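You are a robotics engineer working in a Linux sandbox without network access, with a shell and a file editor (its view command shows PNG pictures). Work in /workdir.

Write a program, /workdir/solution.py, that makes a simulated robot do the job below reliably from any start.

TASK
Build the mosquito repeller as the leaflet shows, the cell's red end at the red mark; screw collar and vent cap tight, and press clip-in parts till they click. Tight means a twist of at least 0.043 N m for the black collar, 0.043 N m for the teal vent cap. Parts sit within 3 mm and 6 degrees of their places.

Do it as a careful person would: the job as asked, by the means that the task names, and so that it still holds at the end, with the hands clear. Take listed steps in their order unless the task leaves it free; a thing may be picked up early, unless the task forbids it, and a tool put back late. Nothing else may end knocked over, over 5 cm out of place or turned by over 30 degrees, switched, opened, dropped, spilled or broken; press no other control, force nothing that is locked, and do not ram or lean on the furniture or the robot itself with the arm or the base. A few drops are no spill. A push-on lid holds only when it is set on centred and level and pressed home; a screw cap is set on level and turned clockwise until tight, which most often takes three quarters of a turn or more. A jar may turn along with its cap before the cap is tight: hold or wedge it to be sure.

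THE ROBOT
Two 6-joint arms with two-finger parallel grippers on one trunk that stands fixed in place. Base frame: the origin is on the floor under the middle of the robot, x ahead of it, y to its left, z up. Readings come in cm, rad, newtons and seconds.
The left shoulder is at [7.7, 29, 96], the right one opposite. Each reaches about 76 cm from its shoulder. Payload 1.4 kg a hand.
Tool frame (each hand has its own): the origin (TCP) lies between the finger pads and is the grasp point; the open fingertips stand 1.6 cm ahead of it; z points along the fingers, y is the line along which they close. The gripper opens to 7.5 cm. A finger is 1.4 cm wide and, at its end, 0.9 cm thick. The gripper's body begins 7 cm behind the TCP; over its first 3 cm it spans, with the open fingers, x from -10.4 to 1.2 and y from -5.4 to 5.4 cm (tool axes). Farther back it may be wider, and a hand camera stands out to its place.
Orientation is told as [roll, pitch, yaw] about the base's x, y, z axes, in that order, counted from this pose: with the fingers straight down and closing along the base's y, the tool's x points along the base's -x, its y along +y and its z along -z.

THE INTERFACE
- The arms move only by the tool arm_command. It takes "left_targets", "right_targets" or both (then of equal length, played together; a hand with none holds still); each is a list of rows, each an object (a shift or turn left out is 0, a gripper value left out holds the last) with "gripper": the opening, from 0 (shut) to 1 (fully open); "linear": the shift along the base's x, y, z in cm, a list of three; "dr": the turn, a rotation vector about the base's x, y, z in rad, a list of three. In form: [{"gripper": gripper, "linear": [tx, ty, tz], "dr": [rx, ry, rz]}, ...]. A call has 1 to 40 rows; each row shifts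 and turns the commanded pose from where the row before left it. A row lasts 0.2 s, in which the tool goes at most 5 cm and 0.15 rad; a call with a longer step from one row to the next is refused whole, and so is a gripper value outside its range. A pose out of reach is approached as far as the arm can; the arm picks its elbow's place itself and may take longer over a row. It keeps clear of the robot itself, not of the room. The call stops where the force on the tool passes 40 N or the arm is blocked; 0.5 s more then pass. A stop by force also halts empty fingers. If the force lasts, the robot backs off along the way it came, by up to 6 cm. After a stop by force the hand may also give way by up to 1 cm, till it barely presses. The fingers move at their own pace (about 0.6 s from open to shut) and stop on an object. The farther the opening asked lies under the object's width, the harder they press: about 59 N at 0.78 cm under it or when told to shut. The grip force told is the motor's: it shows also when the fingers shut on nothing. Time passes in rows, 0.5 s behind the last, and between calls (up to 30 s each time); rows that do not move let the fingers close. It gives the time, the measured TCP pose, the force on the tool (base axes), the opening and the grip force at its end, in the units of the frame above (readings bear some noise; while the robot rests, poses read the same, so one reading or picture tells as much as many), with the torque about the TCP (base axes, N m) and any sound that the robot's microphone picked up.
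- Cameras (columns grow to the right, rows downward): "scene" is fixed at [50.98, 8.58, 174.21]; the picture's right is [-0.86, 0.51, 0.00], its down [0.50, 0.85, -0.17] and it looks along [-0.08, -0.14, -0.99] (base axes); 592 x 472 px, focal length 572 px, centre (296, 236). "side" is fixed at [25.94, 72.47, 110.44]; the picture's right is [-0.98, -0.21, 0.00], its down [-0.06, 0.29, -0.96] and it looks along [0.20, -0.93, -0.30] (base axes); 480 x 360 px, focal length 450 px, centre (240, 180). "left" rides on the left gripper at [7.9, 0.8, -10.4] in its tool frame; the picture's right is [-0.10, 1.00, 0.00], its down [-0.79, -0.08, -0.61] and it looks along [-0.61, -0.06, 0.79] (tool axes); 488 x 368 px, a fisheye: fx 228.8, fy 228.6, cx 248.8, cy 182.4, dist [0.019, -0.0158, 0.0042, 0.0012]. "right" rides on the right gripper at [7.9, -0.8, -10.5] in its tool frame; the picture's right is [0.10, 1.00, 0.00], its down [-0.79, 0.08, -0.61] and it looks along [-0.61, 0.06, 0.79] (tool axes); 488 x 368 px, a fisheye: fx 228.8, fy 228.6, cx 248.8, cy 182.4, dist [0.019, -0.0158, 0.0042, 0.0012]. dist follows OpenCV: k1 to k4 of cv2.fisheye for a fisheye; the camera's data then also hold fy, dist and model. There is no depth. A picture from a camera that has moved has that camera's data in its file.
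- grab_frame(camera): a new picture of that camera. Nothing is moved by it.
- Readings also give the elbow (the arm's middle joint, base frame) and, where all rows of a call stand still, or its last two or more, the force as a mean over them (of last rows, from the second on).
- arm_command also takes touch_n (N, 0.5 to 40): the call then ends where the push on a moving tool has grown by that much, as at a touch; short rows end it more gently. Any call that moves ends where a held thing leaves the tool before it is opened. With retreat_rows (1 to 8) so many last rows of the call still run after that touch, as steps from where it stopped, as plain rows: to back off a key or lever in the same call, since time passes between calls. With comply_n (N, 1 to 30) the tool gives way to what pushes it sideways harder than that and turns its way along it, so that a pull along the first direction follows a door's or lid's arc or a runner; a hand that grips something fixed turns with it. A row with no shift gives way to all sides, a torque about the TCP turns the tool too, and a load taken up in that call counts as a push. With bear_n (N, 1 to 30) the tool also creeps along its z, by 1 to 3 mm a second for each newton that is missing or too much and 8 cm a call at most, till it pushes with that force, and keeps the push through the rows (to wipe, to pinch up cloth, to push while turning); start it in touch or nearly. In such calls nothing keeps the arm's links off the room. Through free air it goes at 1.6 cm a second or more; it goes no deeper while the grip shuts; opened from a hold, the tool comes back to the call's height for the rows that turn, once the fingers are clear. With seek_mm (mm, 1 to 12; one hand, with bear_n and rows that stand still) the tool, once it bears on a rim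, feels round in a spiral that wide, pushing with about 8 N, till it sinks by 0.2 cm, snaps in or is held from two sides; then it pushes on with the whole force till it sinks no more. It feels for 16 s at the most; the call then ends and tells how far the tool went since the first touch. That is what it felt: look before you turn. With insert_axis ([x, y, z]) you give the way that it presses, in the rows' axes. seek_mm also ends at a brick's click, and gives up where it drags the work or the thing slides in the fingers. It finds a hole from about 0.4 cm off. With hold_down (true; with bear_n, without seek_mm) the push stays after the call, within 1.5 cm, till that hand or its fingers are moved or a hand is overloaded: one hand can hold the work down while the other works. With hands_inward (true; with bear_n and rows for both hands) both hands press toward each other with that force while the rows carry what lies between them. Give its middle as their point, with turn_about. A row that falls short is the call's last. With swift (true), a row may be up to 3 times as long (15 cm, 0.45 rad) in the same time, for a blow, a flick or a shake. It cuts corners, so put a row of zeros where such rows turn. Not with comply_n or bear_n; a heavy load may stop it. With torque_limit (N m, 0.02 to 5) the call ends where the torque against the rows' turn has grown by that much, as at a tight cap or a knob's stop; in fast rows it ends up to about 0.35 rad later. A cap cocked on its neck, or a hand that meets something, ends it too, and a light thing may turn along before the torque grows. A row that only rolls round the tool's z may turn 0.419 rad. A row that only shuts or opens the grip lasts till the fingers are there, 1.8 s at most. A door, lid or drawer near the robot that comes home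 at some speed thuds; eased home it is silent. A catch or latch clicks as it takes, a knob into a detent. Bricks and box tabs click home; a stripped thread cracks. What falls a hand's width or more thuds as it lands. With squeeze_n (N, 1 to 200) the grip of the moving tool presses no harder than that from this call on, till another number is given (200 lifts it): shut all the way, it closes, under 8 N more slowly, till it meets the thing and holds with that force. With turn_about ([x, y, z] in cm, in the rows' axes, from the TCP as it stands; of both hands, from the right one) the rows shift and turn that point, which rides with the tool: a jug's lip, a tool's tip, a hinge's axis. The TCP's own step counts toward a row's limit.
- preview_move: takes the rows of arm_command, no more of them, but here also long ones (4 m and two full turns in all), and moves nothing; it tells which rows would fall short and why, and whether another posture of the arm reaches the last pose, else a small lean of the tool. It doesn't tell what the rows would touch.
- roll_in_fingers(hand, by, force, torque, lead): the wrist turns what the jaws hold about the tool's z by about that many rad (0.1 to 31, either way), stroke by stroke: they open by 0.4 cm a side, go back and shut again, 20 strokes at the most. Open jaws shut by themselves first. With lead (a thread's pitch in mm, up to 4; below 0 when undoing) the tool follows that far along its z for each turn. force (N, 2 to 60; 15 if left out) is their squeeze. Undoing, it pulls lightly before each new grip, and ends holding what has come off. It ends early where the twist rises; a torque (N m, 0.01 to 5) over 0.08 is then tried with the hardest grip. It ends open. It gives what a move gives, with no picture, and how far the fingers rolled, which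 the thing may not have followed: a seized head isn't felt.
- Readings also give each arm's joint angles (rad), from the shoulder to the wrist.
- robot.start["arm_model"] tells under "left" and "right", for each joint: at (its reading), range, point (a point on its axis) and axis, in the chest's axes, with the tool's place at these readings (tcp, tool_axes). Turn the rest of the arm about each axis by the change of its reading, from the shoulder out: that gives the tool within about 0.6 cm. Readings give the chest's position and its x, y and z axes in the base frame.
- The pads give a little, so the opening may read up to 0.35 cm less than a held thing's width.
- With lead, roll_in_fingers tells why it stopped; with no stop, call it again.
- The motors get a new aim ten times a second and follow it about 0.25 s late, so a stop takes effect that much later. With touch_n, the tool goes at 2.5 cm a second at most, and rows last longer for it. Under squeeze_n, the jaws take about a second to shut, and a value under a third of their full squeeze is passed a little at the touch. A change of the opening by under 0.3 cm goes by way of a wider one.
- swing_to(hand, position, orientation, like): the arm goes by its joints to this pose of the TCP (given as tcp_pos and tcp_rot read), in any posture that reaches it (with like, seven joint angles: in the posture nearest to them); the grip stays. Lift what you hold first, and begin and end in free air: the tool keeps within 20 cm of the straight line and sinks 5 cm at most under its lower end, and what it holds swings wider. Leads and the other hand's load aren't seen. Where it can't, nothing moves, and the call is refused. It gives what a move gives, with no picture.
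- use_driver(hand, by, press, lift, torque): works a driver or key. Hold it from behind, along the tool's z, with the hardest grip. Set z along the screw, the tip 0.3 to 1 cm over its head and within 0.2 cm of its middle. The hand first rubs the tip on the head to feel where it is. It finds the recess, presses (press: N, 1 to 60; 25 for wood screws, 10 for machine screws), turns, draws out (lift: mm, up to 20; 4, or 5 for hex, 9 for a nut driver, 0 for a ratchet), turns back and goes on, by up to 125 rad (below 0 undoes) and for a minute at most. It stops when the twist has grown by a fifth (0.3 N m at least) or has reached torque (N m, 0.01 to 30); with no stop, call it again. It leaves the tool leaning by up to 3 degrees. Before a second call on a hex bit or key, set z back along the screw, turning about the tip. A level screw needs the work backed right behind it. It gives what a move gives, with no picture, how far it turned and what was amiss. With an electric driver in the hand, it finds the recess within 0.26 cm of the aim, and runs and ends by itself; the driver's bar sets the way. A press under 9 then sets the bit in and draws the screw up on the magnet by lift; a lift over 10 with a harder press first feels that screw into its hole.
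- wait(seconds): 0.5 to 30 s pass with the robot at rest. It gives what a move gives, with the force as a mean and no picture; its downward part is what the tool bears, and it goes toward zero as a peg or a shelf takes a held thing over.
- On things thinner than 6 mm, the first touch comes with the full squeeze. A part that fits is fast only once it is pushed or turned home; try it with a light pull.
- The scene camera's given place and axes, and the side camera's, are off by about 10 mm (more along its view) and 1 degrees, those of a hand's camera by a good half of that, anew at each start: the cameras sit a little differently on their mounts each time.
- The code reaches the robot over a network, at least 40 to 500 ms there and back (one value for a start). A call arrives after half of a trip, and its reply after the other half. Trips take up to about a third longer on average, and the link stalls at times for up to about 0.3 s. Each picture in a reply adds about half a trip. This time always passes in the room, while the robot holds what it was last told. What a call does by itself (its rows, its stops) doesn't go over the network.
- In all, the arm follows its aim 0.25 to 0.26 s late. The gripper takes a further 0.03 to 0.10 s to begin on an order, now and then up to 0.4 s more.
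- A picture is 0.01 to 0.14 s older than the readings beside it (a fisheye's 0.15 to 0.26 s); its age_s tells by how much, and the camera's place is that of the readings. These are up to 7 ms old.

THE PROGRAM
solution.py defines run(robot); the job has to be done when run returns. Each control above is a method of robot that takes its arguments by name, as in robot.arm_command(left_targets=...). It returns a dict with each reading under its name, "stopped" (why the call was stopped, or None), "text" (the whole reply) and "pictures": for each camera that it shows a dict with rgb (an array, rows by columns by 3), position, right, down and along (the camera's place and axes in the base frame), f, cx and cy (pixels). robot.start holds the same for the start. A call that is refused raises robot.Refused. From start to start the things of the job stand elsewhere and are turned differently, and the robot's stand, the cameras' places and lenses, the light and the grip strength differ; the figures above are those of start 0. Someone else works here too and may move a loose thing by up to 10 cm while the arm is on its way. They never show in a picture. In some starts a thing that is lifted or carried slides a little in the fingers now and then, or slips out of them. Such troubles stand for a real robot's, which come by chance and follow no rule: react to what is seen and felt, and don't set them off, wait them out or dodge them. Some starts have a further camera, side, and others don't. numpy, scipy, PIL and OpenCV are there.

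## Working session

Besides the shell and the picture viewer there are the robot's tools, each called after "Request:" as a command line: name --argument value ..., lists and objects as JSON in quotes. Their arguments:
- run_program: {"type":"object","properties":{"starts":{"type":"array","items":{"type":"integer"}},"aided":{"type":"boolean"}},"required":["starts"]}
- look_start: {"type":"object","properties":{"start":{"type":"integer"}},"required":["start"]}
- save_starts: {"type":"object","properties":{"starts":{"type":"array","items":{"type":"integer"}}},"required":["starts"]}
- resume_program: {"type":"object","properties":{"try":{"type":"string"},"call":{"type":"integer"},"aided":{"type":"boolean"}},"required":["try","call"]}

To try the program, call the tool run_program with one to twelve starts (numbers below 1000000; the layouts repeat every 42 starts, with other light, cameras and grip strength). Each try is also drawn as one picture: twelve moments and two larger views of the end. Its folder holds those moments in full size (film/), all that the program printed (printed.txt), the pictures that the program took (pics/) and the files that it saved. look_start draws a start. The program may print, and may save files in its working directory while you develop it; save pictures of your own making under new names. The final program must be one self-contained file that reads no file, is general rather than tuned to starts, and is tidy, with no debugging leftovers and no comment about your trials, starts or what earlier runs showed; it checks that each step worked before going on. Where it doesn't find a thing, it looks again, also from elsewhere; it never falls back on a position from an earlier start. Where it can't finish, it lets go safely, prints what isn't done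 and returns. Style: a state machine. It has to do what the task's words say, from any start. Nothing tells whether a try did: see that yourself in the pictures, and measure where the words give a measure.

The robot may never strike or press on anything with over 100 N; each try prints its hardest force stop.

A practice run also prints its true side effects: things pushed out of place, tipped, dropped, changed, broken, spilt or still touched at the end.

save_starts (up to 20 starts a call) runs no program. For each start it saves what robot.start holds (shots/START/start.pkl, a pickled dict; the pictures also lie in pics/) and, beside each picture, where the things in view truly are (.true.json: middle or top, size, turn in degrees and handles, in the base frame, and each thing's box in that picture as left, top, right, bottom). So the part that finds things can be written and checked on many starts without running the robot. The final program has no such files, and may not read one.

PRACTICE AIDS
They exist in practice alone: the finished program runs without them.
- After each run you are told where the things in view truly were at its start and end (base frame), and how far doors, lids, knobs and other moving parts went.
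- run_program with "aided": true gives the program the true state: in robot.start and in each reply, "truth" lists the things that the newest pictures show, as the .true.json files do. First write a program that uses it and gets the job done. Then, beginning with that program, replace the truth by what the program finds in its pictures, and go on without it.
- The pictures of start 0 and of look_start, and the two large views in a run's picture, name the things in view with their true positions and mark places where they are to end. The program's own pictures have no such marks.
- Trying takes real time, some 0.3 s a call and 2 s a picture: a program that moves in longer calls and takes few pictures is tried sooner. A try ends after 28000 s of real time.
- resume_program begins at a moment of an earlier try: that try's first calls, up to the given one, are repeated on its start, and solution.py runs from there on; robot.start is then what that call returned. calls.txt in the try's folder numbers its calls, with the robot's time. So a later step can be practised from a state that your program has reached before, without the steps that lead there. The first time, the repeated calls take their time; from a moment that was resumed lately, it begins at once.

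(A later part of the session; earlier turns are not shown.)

Request:
run_program --starts '[19,7,49]' --aided true

```text
start 19: the program ran to its end; ended at 26 s after 18 calls; force stops 0; side effects: none; picture: runs/006_start19/film.png
truly, at the start (base frame, cm): weighted heater foot middle [33.3, 14.6, 76.6], turned -133.0 degrees; green heater cell middle [39.8, -23.5, 77.1], turned -90.0 degrees; amber refill middle [39.1, -11.0, 79.1], turned 135.0 degrees; beige wick middle [41.0, -17.0, 79.4], turned -90.0 degrees; teal cell cover middle [26.7, -32.2, 75.9], turned -96.0 degrees; white wick holder middle [26.3, -2.7, 76.5], turned -90.0 degrees; black collar middle [33.9, -26.5, 77.5], turned -93.0 degrees; white heater shell middle [41.0, -2.7, 80.1], turned -90.0 degrees; brown heating ring middle [20.4, -9.8, 76.4], turned -93.0 degrees; teal vent cap middle [32.2, -8.6, 77.6], turned 92.0 degrees; orange button cap middle [26.3, -10.7, 76.6], turned -90.0 degrees; green lamp lens middle [36.2, -35.1, 75.8], turned 160.0 degrees; grey parts pad middle [33.8, -12.5, 75.7], turned -90.0 degrees; mosquito repeller leaflet middle [56.5, -3.0, 88.3], turned -90.0 degrees
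truly, at the end (base frame, cm): weighted heater foot middle [33.3, 14.6, 76.6], turned -133.0 degrees; green heater cell middle [39.8, -23.5, 77.1], turned -90.0 degrees; amber refill middle [39.1, -11.0, 79.1], turned 135.0 degrees; beige wick middle [41.0, -17.0, 79.4], turned -90.0 degrees; teal cell cover middle [26.7, -32.2, 75.9], turned -96.0 degrees; white wick holder middle [26.3, -2.7, 76.5], turned -90.0 degrees; black collar middle [33.9, -26.5, 77.5], turned -93.0 degrees; white heater shell middle [41.0, -2.7, 80.1], turned -90.0 degrees; brown heating ring middle [20.4, -9.8, 76.4], turned -93.0 degrees; teal vent cap middle [32.2, -8.6, 77.6], turned 92.0 degrees; orange button cap middle [26.3, -10.7, 76.6], turned -90.0 degrees; green lamp lens middle [36.2, -35.1, 75.8], turned 160.0 degrees; grey parts pad middle [33.8, -12.5, 75.7], turned -90.0 degrees
41.53586721420288

start 7: the program ran to its end; ended at 122 s after 93 calls; force stops 0; side effects: none; picture: runs/006_start7/film.png
truly, at the start (base frame, cm): weighted heater foot middle [40.6, 17.2, 76.6], turned -179.0 degrees; green heater cell middle [49.8, -23.5, 77.1], turned -90.0 degrees; amber refill middle [43.9, -3.1, 79.1], turned -65.0 degrees; beige wick middle [51.0, -17.0, 79.4], turned -90.0 degrees; teal cell cover middle [31.3, -26.0, 76.6], turned -52.0 degrees; white wick holder middle [35.2, 3.0, 75.7], turned 39.0 degrees; black collar middle [45.7, -33.1, 76.1], turned -179.0 degrees; white heater shell middle [36.8, -9.6, 80.1], turned -161.0 degrees; brown heating ring middle [51.6, 4.1, 76.1], turned 163.0 degrees; teal vent cap middle [44.7, -9.0, 77.6], turned 1.0 degrees; orange button cap middle [52.9, 18.6, 75.8], turned 32.0 degrees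; green lamp lens middle [48.7, -27.7, 75.8], turned -26.0 degrees; grey parts pad middle [43.8, -12.5, 75.7], turned -90.0 degrees; mosquito repeller leaflet middle [66.5, -3.0, 88.3], turned -90.0 degrees
truly, at the end (base frame, cm): weighted heater foot middle [40.6, 17.2, 76.6], turned -179.0 degrees; green heater cell middle [49.8, -23.5, 77.1], turned -90.0 degrees; amber refill middle [43.9, -3.1, 79.1], turned -65.0 degrees; beige wick middle [51.0, -17.0, 79.4], turned -90.0 degrees; teal cell cover middle [31.3, -26.0, 76.6], turned -52.0 degrees; white wick holder middle [35.2, 3.0, 75.7], turned 39.0 degrees; black collar middle [45.7, -33.1, 76.1], turned -179.0 degrees; white heater shell middle [36.8, -9.6, 80.1], turned -161.0 degrees; brown heating ring middle [51.6, 4.1, 76.1], turned 163.0 degrees; teal vent cap middle [44.7, -9.0, 77.6], turned 1.0 degrees; orange button cap middle [52.9, 18.6, 75.8], turned 32.0 degrees; green lamp lens middle [48.7, -27.7, 75.8], turned -26.0 degrees; grey parts pad middle [43.8, -12.5, 75.7], turned -90.0 degrees
156.99183106422424

start 49: the program ran to its end; ended at 120 s after 93 calls; force stops 0; side effects: none; picture: runs/006_start49/film.png
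truly, at the start (base frame, cm): weighted heater foot middle [40.6, 17.2, 76.6], turned -179.0 degrees; green heater cell middle [49.8, -23.5, 77.1], turned -90.0 degrees; amber refill middle [43.9, -3.1, 79.1], turned -65.0 degrees; beige wick middle [51.0, -17.0, 79.4], turned -90.0 degrees; teal cell cover middle [31.3, -26.0, 76.6], turned -52.0 degrees; white wick holder middle [35.2, 3.0, 75.7], turned 39.0 degrees; black collar middle [45.7, -33.1, 76.1], turned -179.0 degrees; white heater shell middle [36.8, -9.6, 80.1], turned -161.0 degrees; brown heating ring middle [51.6, 4.1, 76.1], turned 163.0 degrees; teal vent cap middle [44.7, -9.0, 77.6], turned 1.0 degrees; orange button cap middle [52.9, 18.6, 75.8], turned 32.0 degrees; green lamp lens middle [48.7, -27.7, 75.8], turned -26.0 degrees; grey parts pad middle [43.8, -12.5, 75.7], turned -90.0 degrees; mosquito repeller leaflet middle [66.5, -3.0, 88.3], turned -90.0 degrees
truly, at the end (base frame, cm): weighted heater foot middle [40.6, 17.2, 76.6], turned -179.0 degrees; green heater cell middle [49.8, -23.5, 77.1], turned -90.0 degrees; amber refill middle [43.9, -3.1, 79.1], turned -65.0 degrees; beige wick middle [51.0, -17.0, 79.4], turned -90.0 degrees; teal cell cover middle [31.3, -26.0, 76.6], turned -52.0 degrees; white wick holder middle [35.2, 3.0, 75.7], turned 39.0 degrees; black collar middle [45.7, -33.1, 76.1], turned -179.0 degrees; white heater shell middle [36.8, -9.6, 80.1], turned -161.0 degrees; brown heating ring middle [51.6, 4.1, 76.1], turned 163.0 degrees; teal vent cap middle [44.7, -9.0, 77.6], turned 1.0 degrees; orange button cap middle [52.9, 18.6, 75.8], turned 32.0 degrees; green lamp lens middle [48.7, -27.7, 75.8], turned -26.0 degrees; grey parts pad middle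 [43.8, -12.5, 75.7], turned -90.0 degrees
155.21500372886658
```

```bash
cd /workdir; ls runs; tail -n 3 runs/*/printed.txt | cut -c1-200 | tail -20
```

```text
004_start4
005_start0
006_start19
006_start49
006_start7
==> runs/005_start0/printed.txt <==
chest axes: [[1.0, 0.0, 0.0], [0.0, 1.0, 0.0], [0.0, 0.0, 1.0]] []
1.9967684745788574
1.2518596649169922

==> runs/006_start19/printed.txt <==
41.53586721420288

==> runs/006_start49/printed.txt <==
155.21500372886658

==> runs/006_start7/printed.txt <==
156.99183106422424
```

```bash
cd /workdir; cat > dev/cam.py <<'E'
import numpy as np, cv2, pickle, glob
def load(run): return [pickle.load(open(f,'rb')) for f in sorted(glob.glob(f'/workdir/runs/{run}/v*.pkl'))]
def camR(p): 
    R=np.array([p['right'],p['down'],p['along']]).T
    u,_,v=np.linalg.svd(R); return u@v
def projc(p,X):
    X=np.asarray(X,float)
    if p.get('model')=='fisheye':
        r=np.hypot(X[...,0],X[...,1])+1e-12; th=np.arctan2(r,X[...,2]); k=p['dist']; t2=th*th
        s=th*(1+t2*(k[0]+t2*(k[1]+t2*(k[2]+t2*k[3]))))/r
    else: s=1/X[...,2]
    return np.stack([p['cx']+p['f']*s*X[...,0],p['cy']+p.get('fy',p['f'])*s*X[...,1]],-1)
def proj(p,X,R=None,t=None):
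    R=camR(p) if R is None else R; t=p['position'] if t is None else t
    return projc(p,(np.asarray(X)-t)@R)
def rect(p,o,u,v,w,h,res,R=None,t=None):
    a,b=np.meshgrid((np.arange(int(w/res))+.5)*res-w/2,(np.arange(int(h/res))+.5)*res-h/2)
    uv=proj(p,np.array(o)+a[...,None]*np.array(u)+b[...,None]*np.array(v),R,t).astype(np.float32)
    return cv2.remap(p['rgb'],uv[...,0],uv[...,1],cv2.INTER_CUBIC)
def tile(ims,cols):
    h=max(i.shape[0] for i in ims);w=max(i.shape[1] for i in ims)
    M=np.zeros((h*((len(ims)+cols-1)//cols),w*cols,3),np.uint8)
    for k,i in enumerate(ims): M[k//cols*h:k//cols*h+i.shape[0],k%cols*w:k%cols*w+i.shape[1]]=i
    return M
def save(f,im): cv2.imwrite('/workdir/v/'+f,im[...,::-1])
E
cd dev; python3 -c "
from cam import *
V=load('006_start19')
ims=[rect(p,[56.5,-3,88.3],[0,-1,0],[-.59,0,-.81],46,36,.05) for p in V]
save('a.png',tile([ims[i] for i in(0,1,5,4)],2));save('b.png',tile([ims[i] for i in(3,2,6,7)],2))
"
```

```text
(no output)
```

View /workdir/v/a.png

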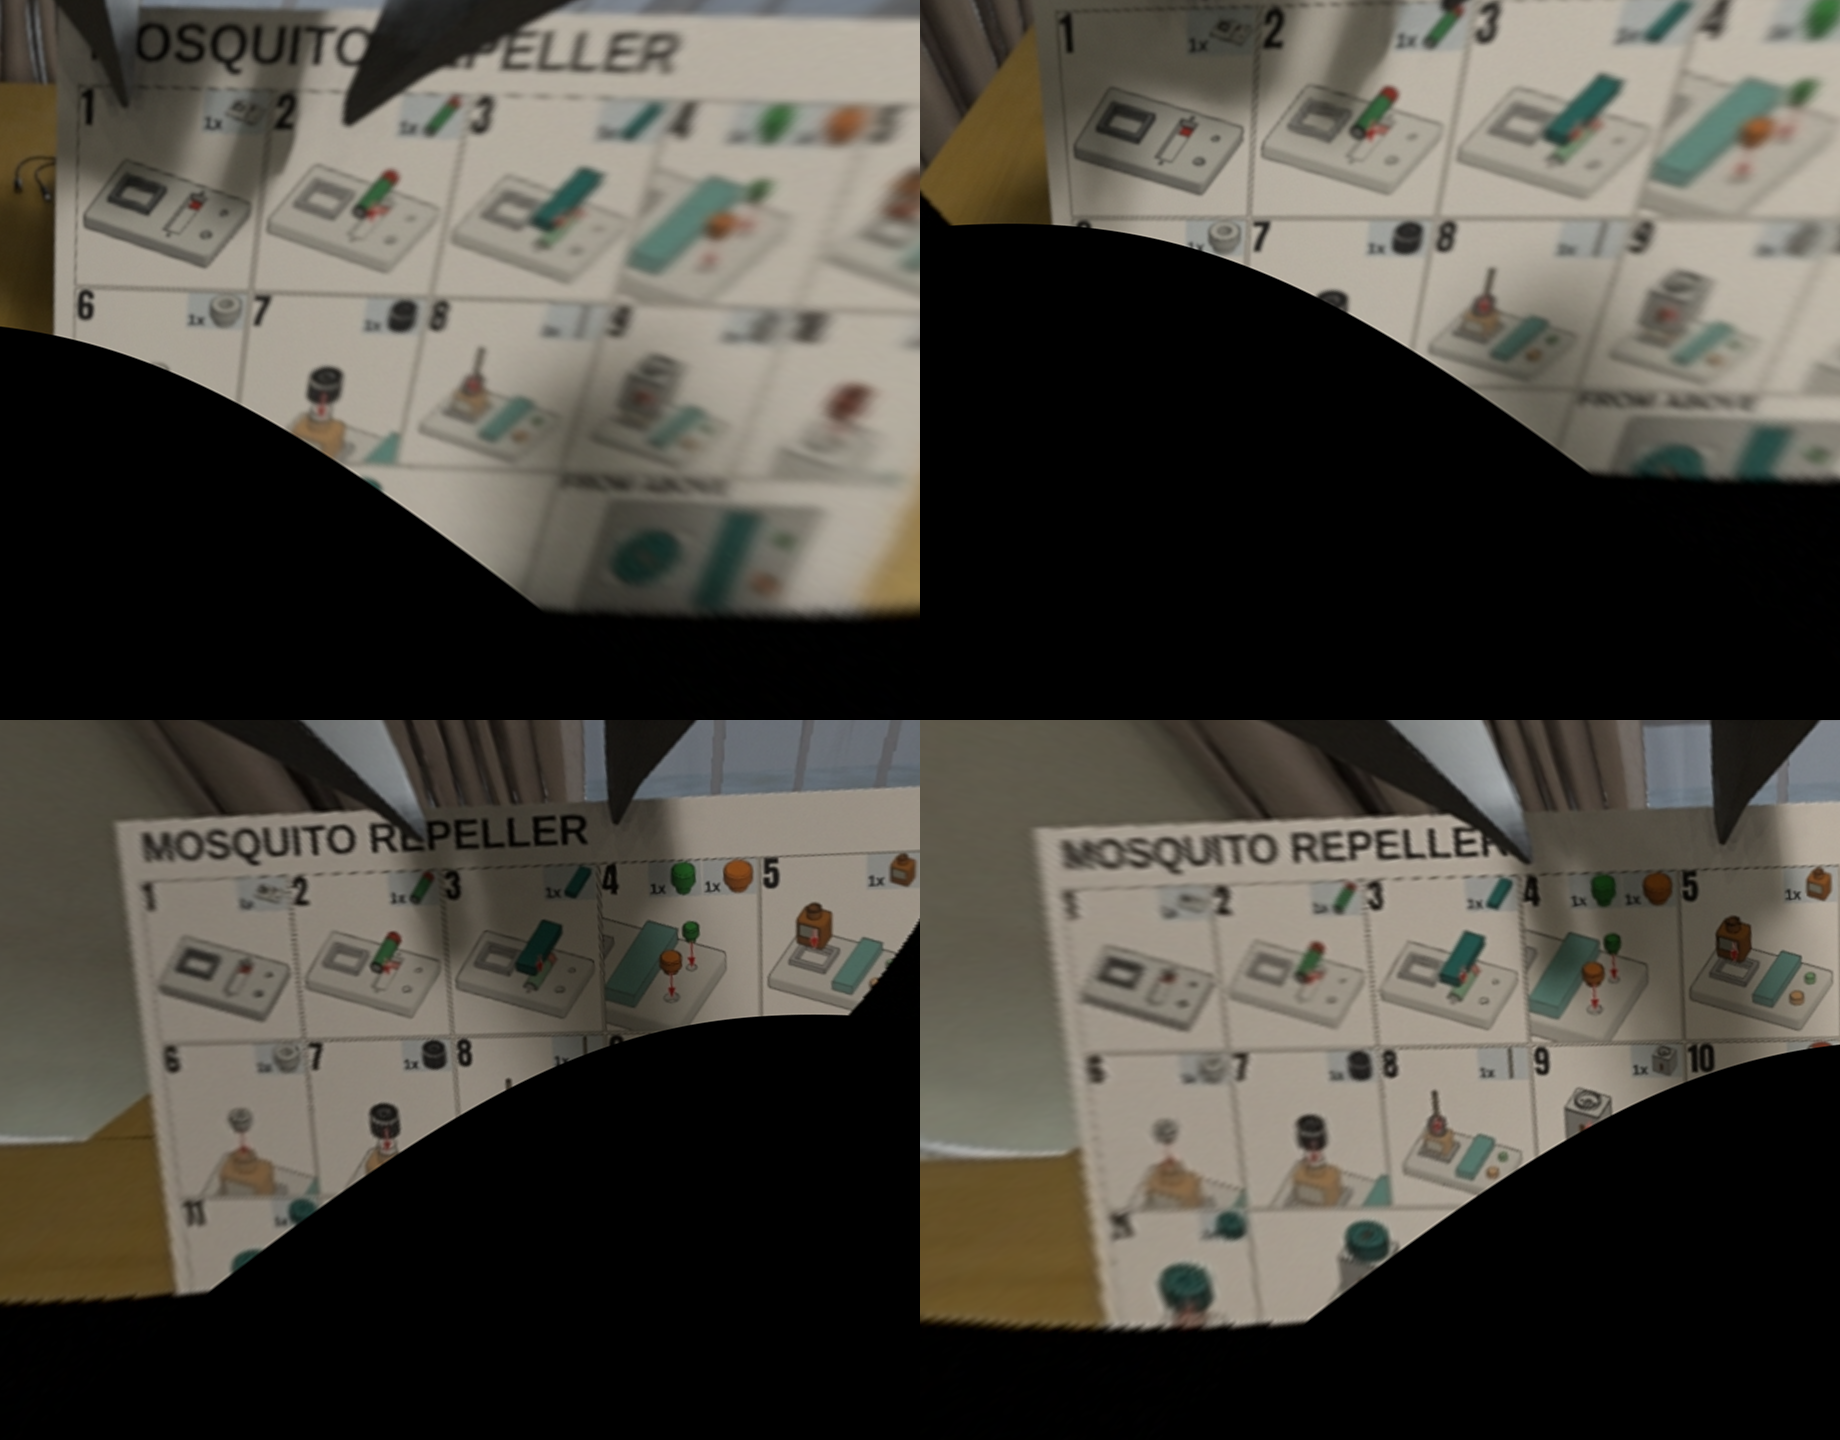

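```bash
cd /workdir/dev; python3 -c "
from cam import *
V=load('006_start19')
W=load('006_start7')
ims=[rect(p,[56.5-2.3,-3,88.3-3],[0,-1,0],[-.59,0,-.81],46,26,.048) for p in V]
ims2=[rect(p,[66.5-2.3,-3,88.3-3],[0,-1,0],[-.59,0,-.81],46,26,.048) for p in W]
import numpy as np
d=[np.linalg.norm(p['position']-[62,-3,83]) for p in W];o=np.argsort(d)[:2]
save('a.png',tile([ims[6],ims[7],ims2[o[0]],ims2[o[1]]],2))
save('b.png',tile([W[i]['rgb'] for i in (0,2,4,6,8,10,12,14,22,24,26,28)],4))
"
```

```text
(no output)
```

View /workdir/v/a.png

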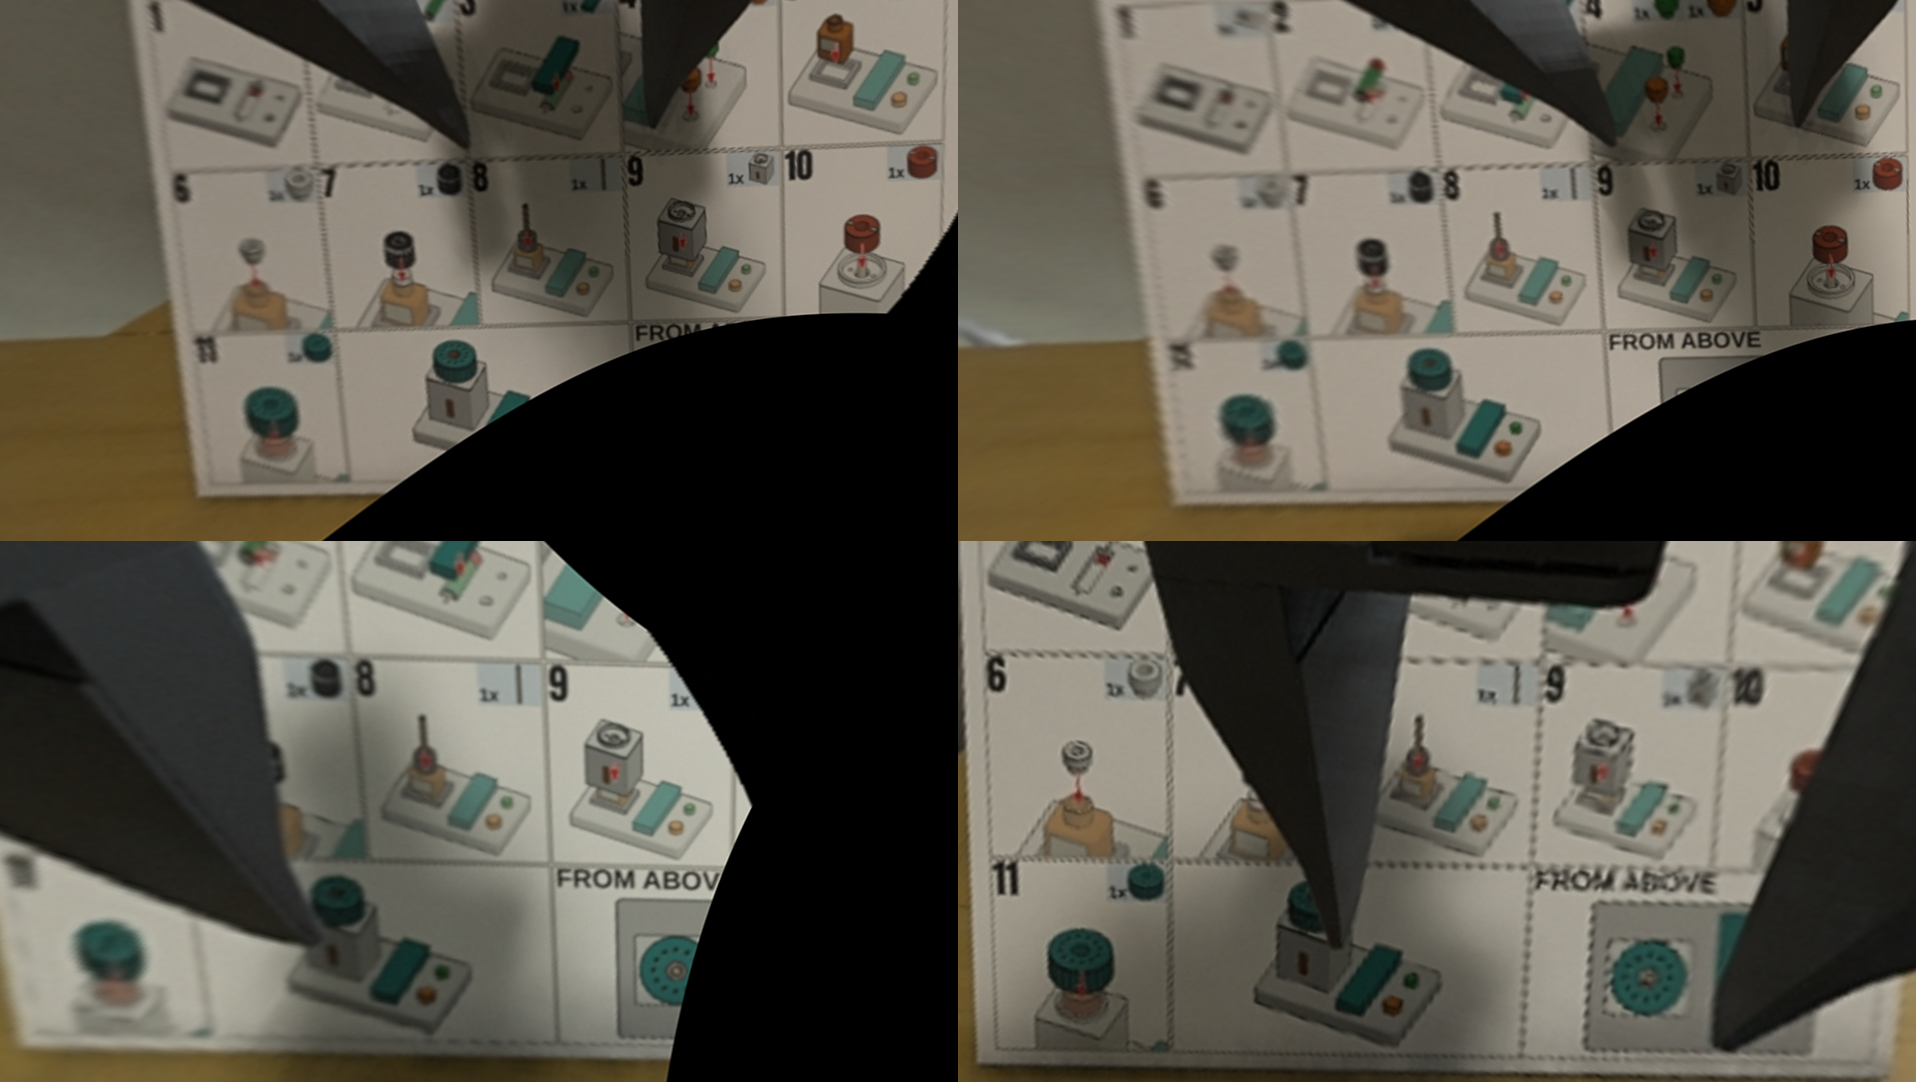

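View /workdir/v/b.png

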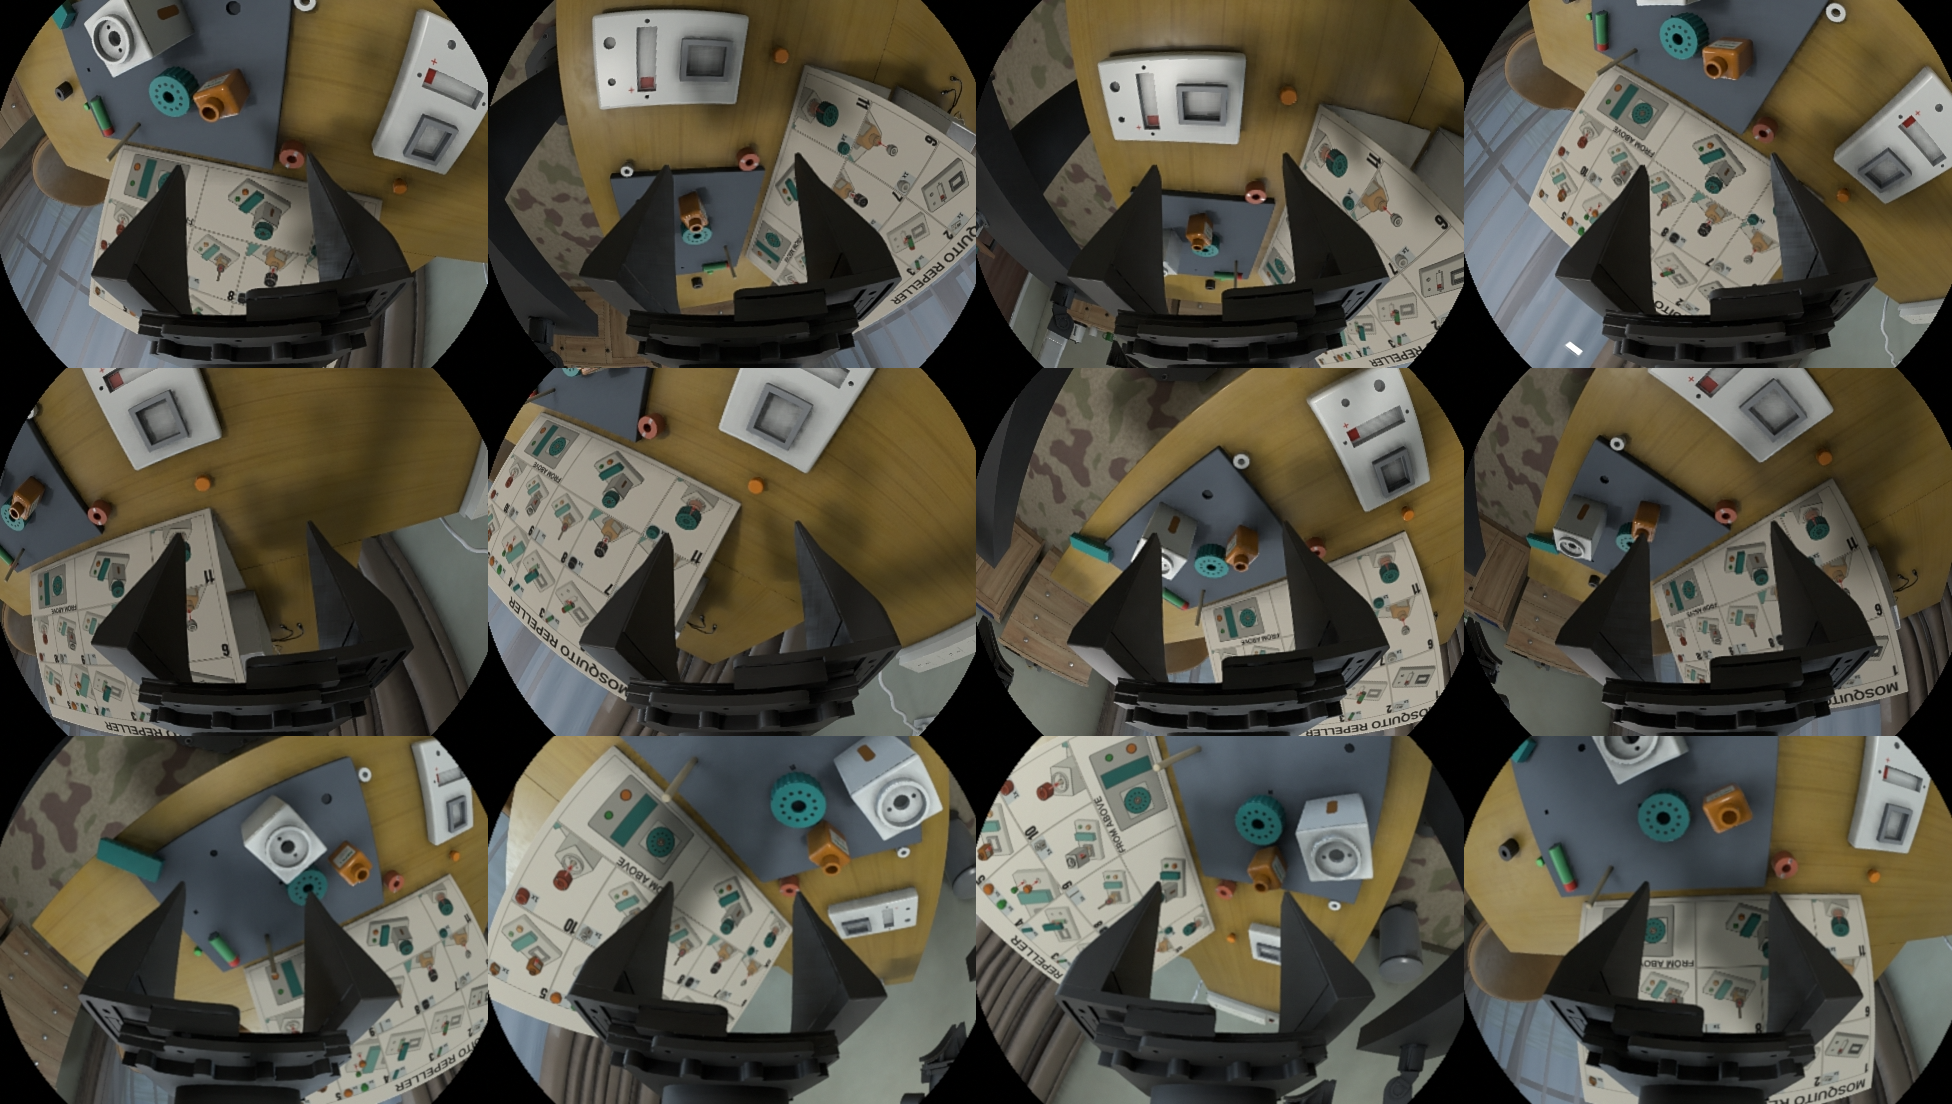

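```bash
cd /workdir/dev; python3 -c "
from cam import *
W=load('006_start7')
def best(c,n=2,k=0):
    sc=[]
    for p in W[:44]:
        uv=proj(p,c);d=np.linalg.norm(p['position']-c)
        sc.append(d+100*(not(25<uv[1]<150 and 70<uv[0]<420)))
    return np.argsort(sc)[:n]
def crop(p,c,s=4.,N=320):
    d=np.array(c)-p['position'];d/=np.linalg.norm(d);u=np.cross(d,[0,0,1]);u/=np.linalg.norm(u);v=np.cross(d,u)
    return rect(p,c,u,v,2*s,2*s,2*s/N)
T={t['name']:np.array(t['centre']) for t in W[44]['truth']}
ims=[]
for n,s in (('amber refill',5),('white heater shell',6),('teal vent cap',4),('brown heating ring',3),('white wick holder',3),('orange button cap',3),('black collar',3),('green lamp lens',3),('teal cell cover',6)):
    for i in best(T[n]): ims.append(crop(W[i],T[n],s))
save('a.png',tile(ims,6))
c=T['weighted heater foot']+[0,0,.8]
save('b.png',tile([rect(W[i],c,[-1,0,0],[0,1,0],20,14,.025) for i in best(c,4)],2))
"
```

```text
(no output)
```

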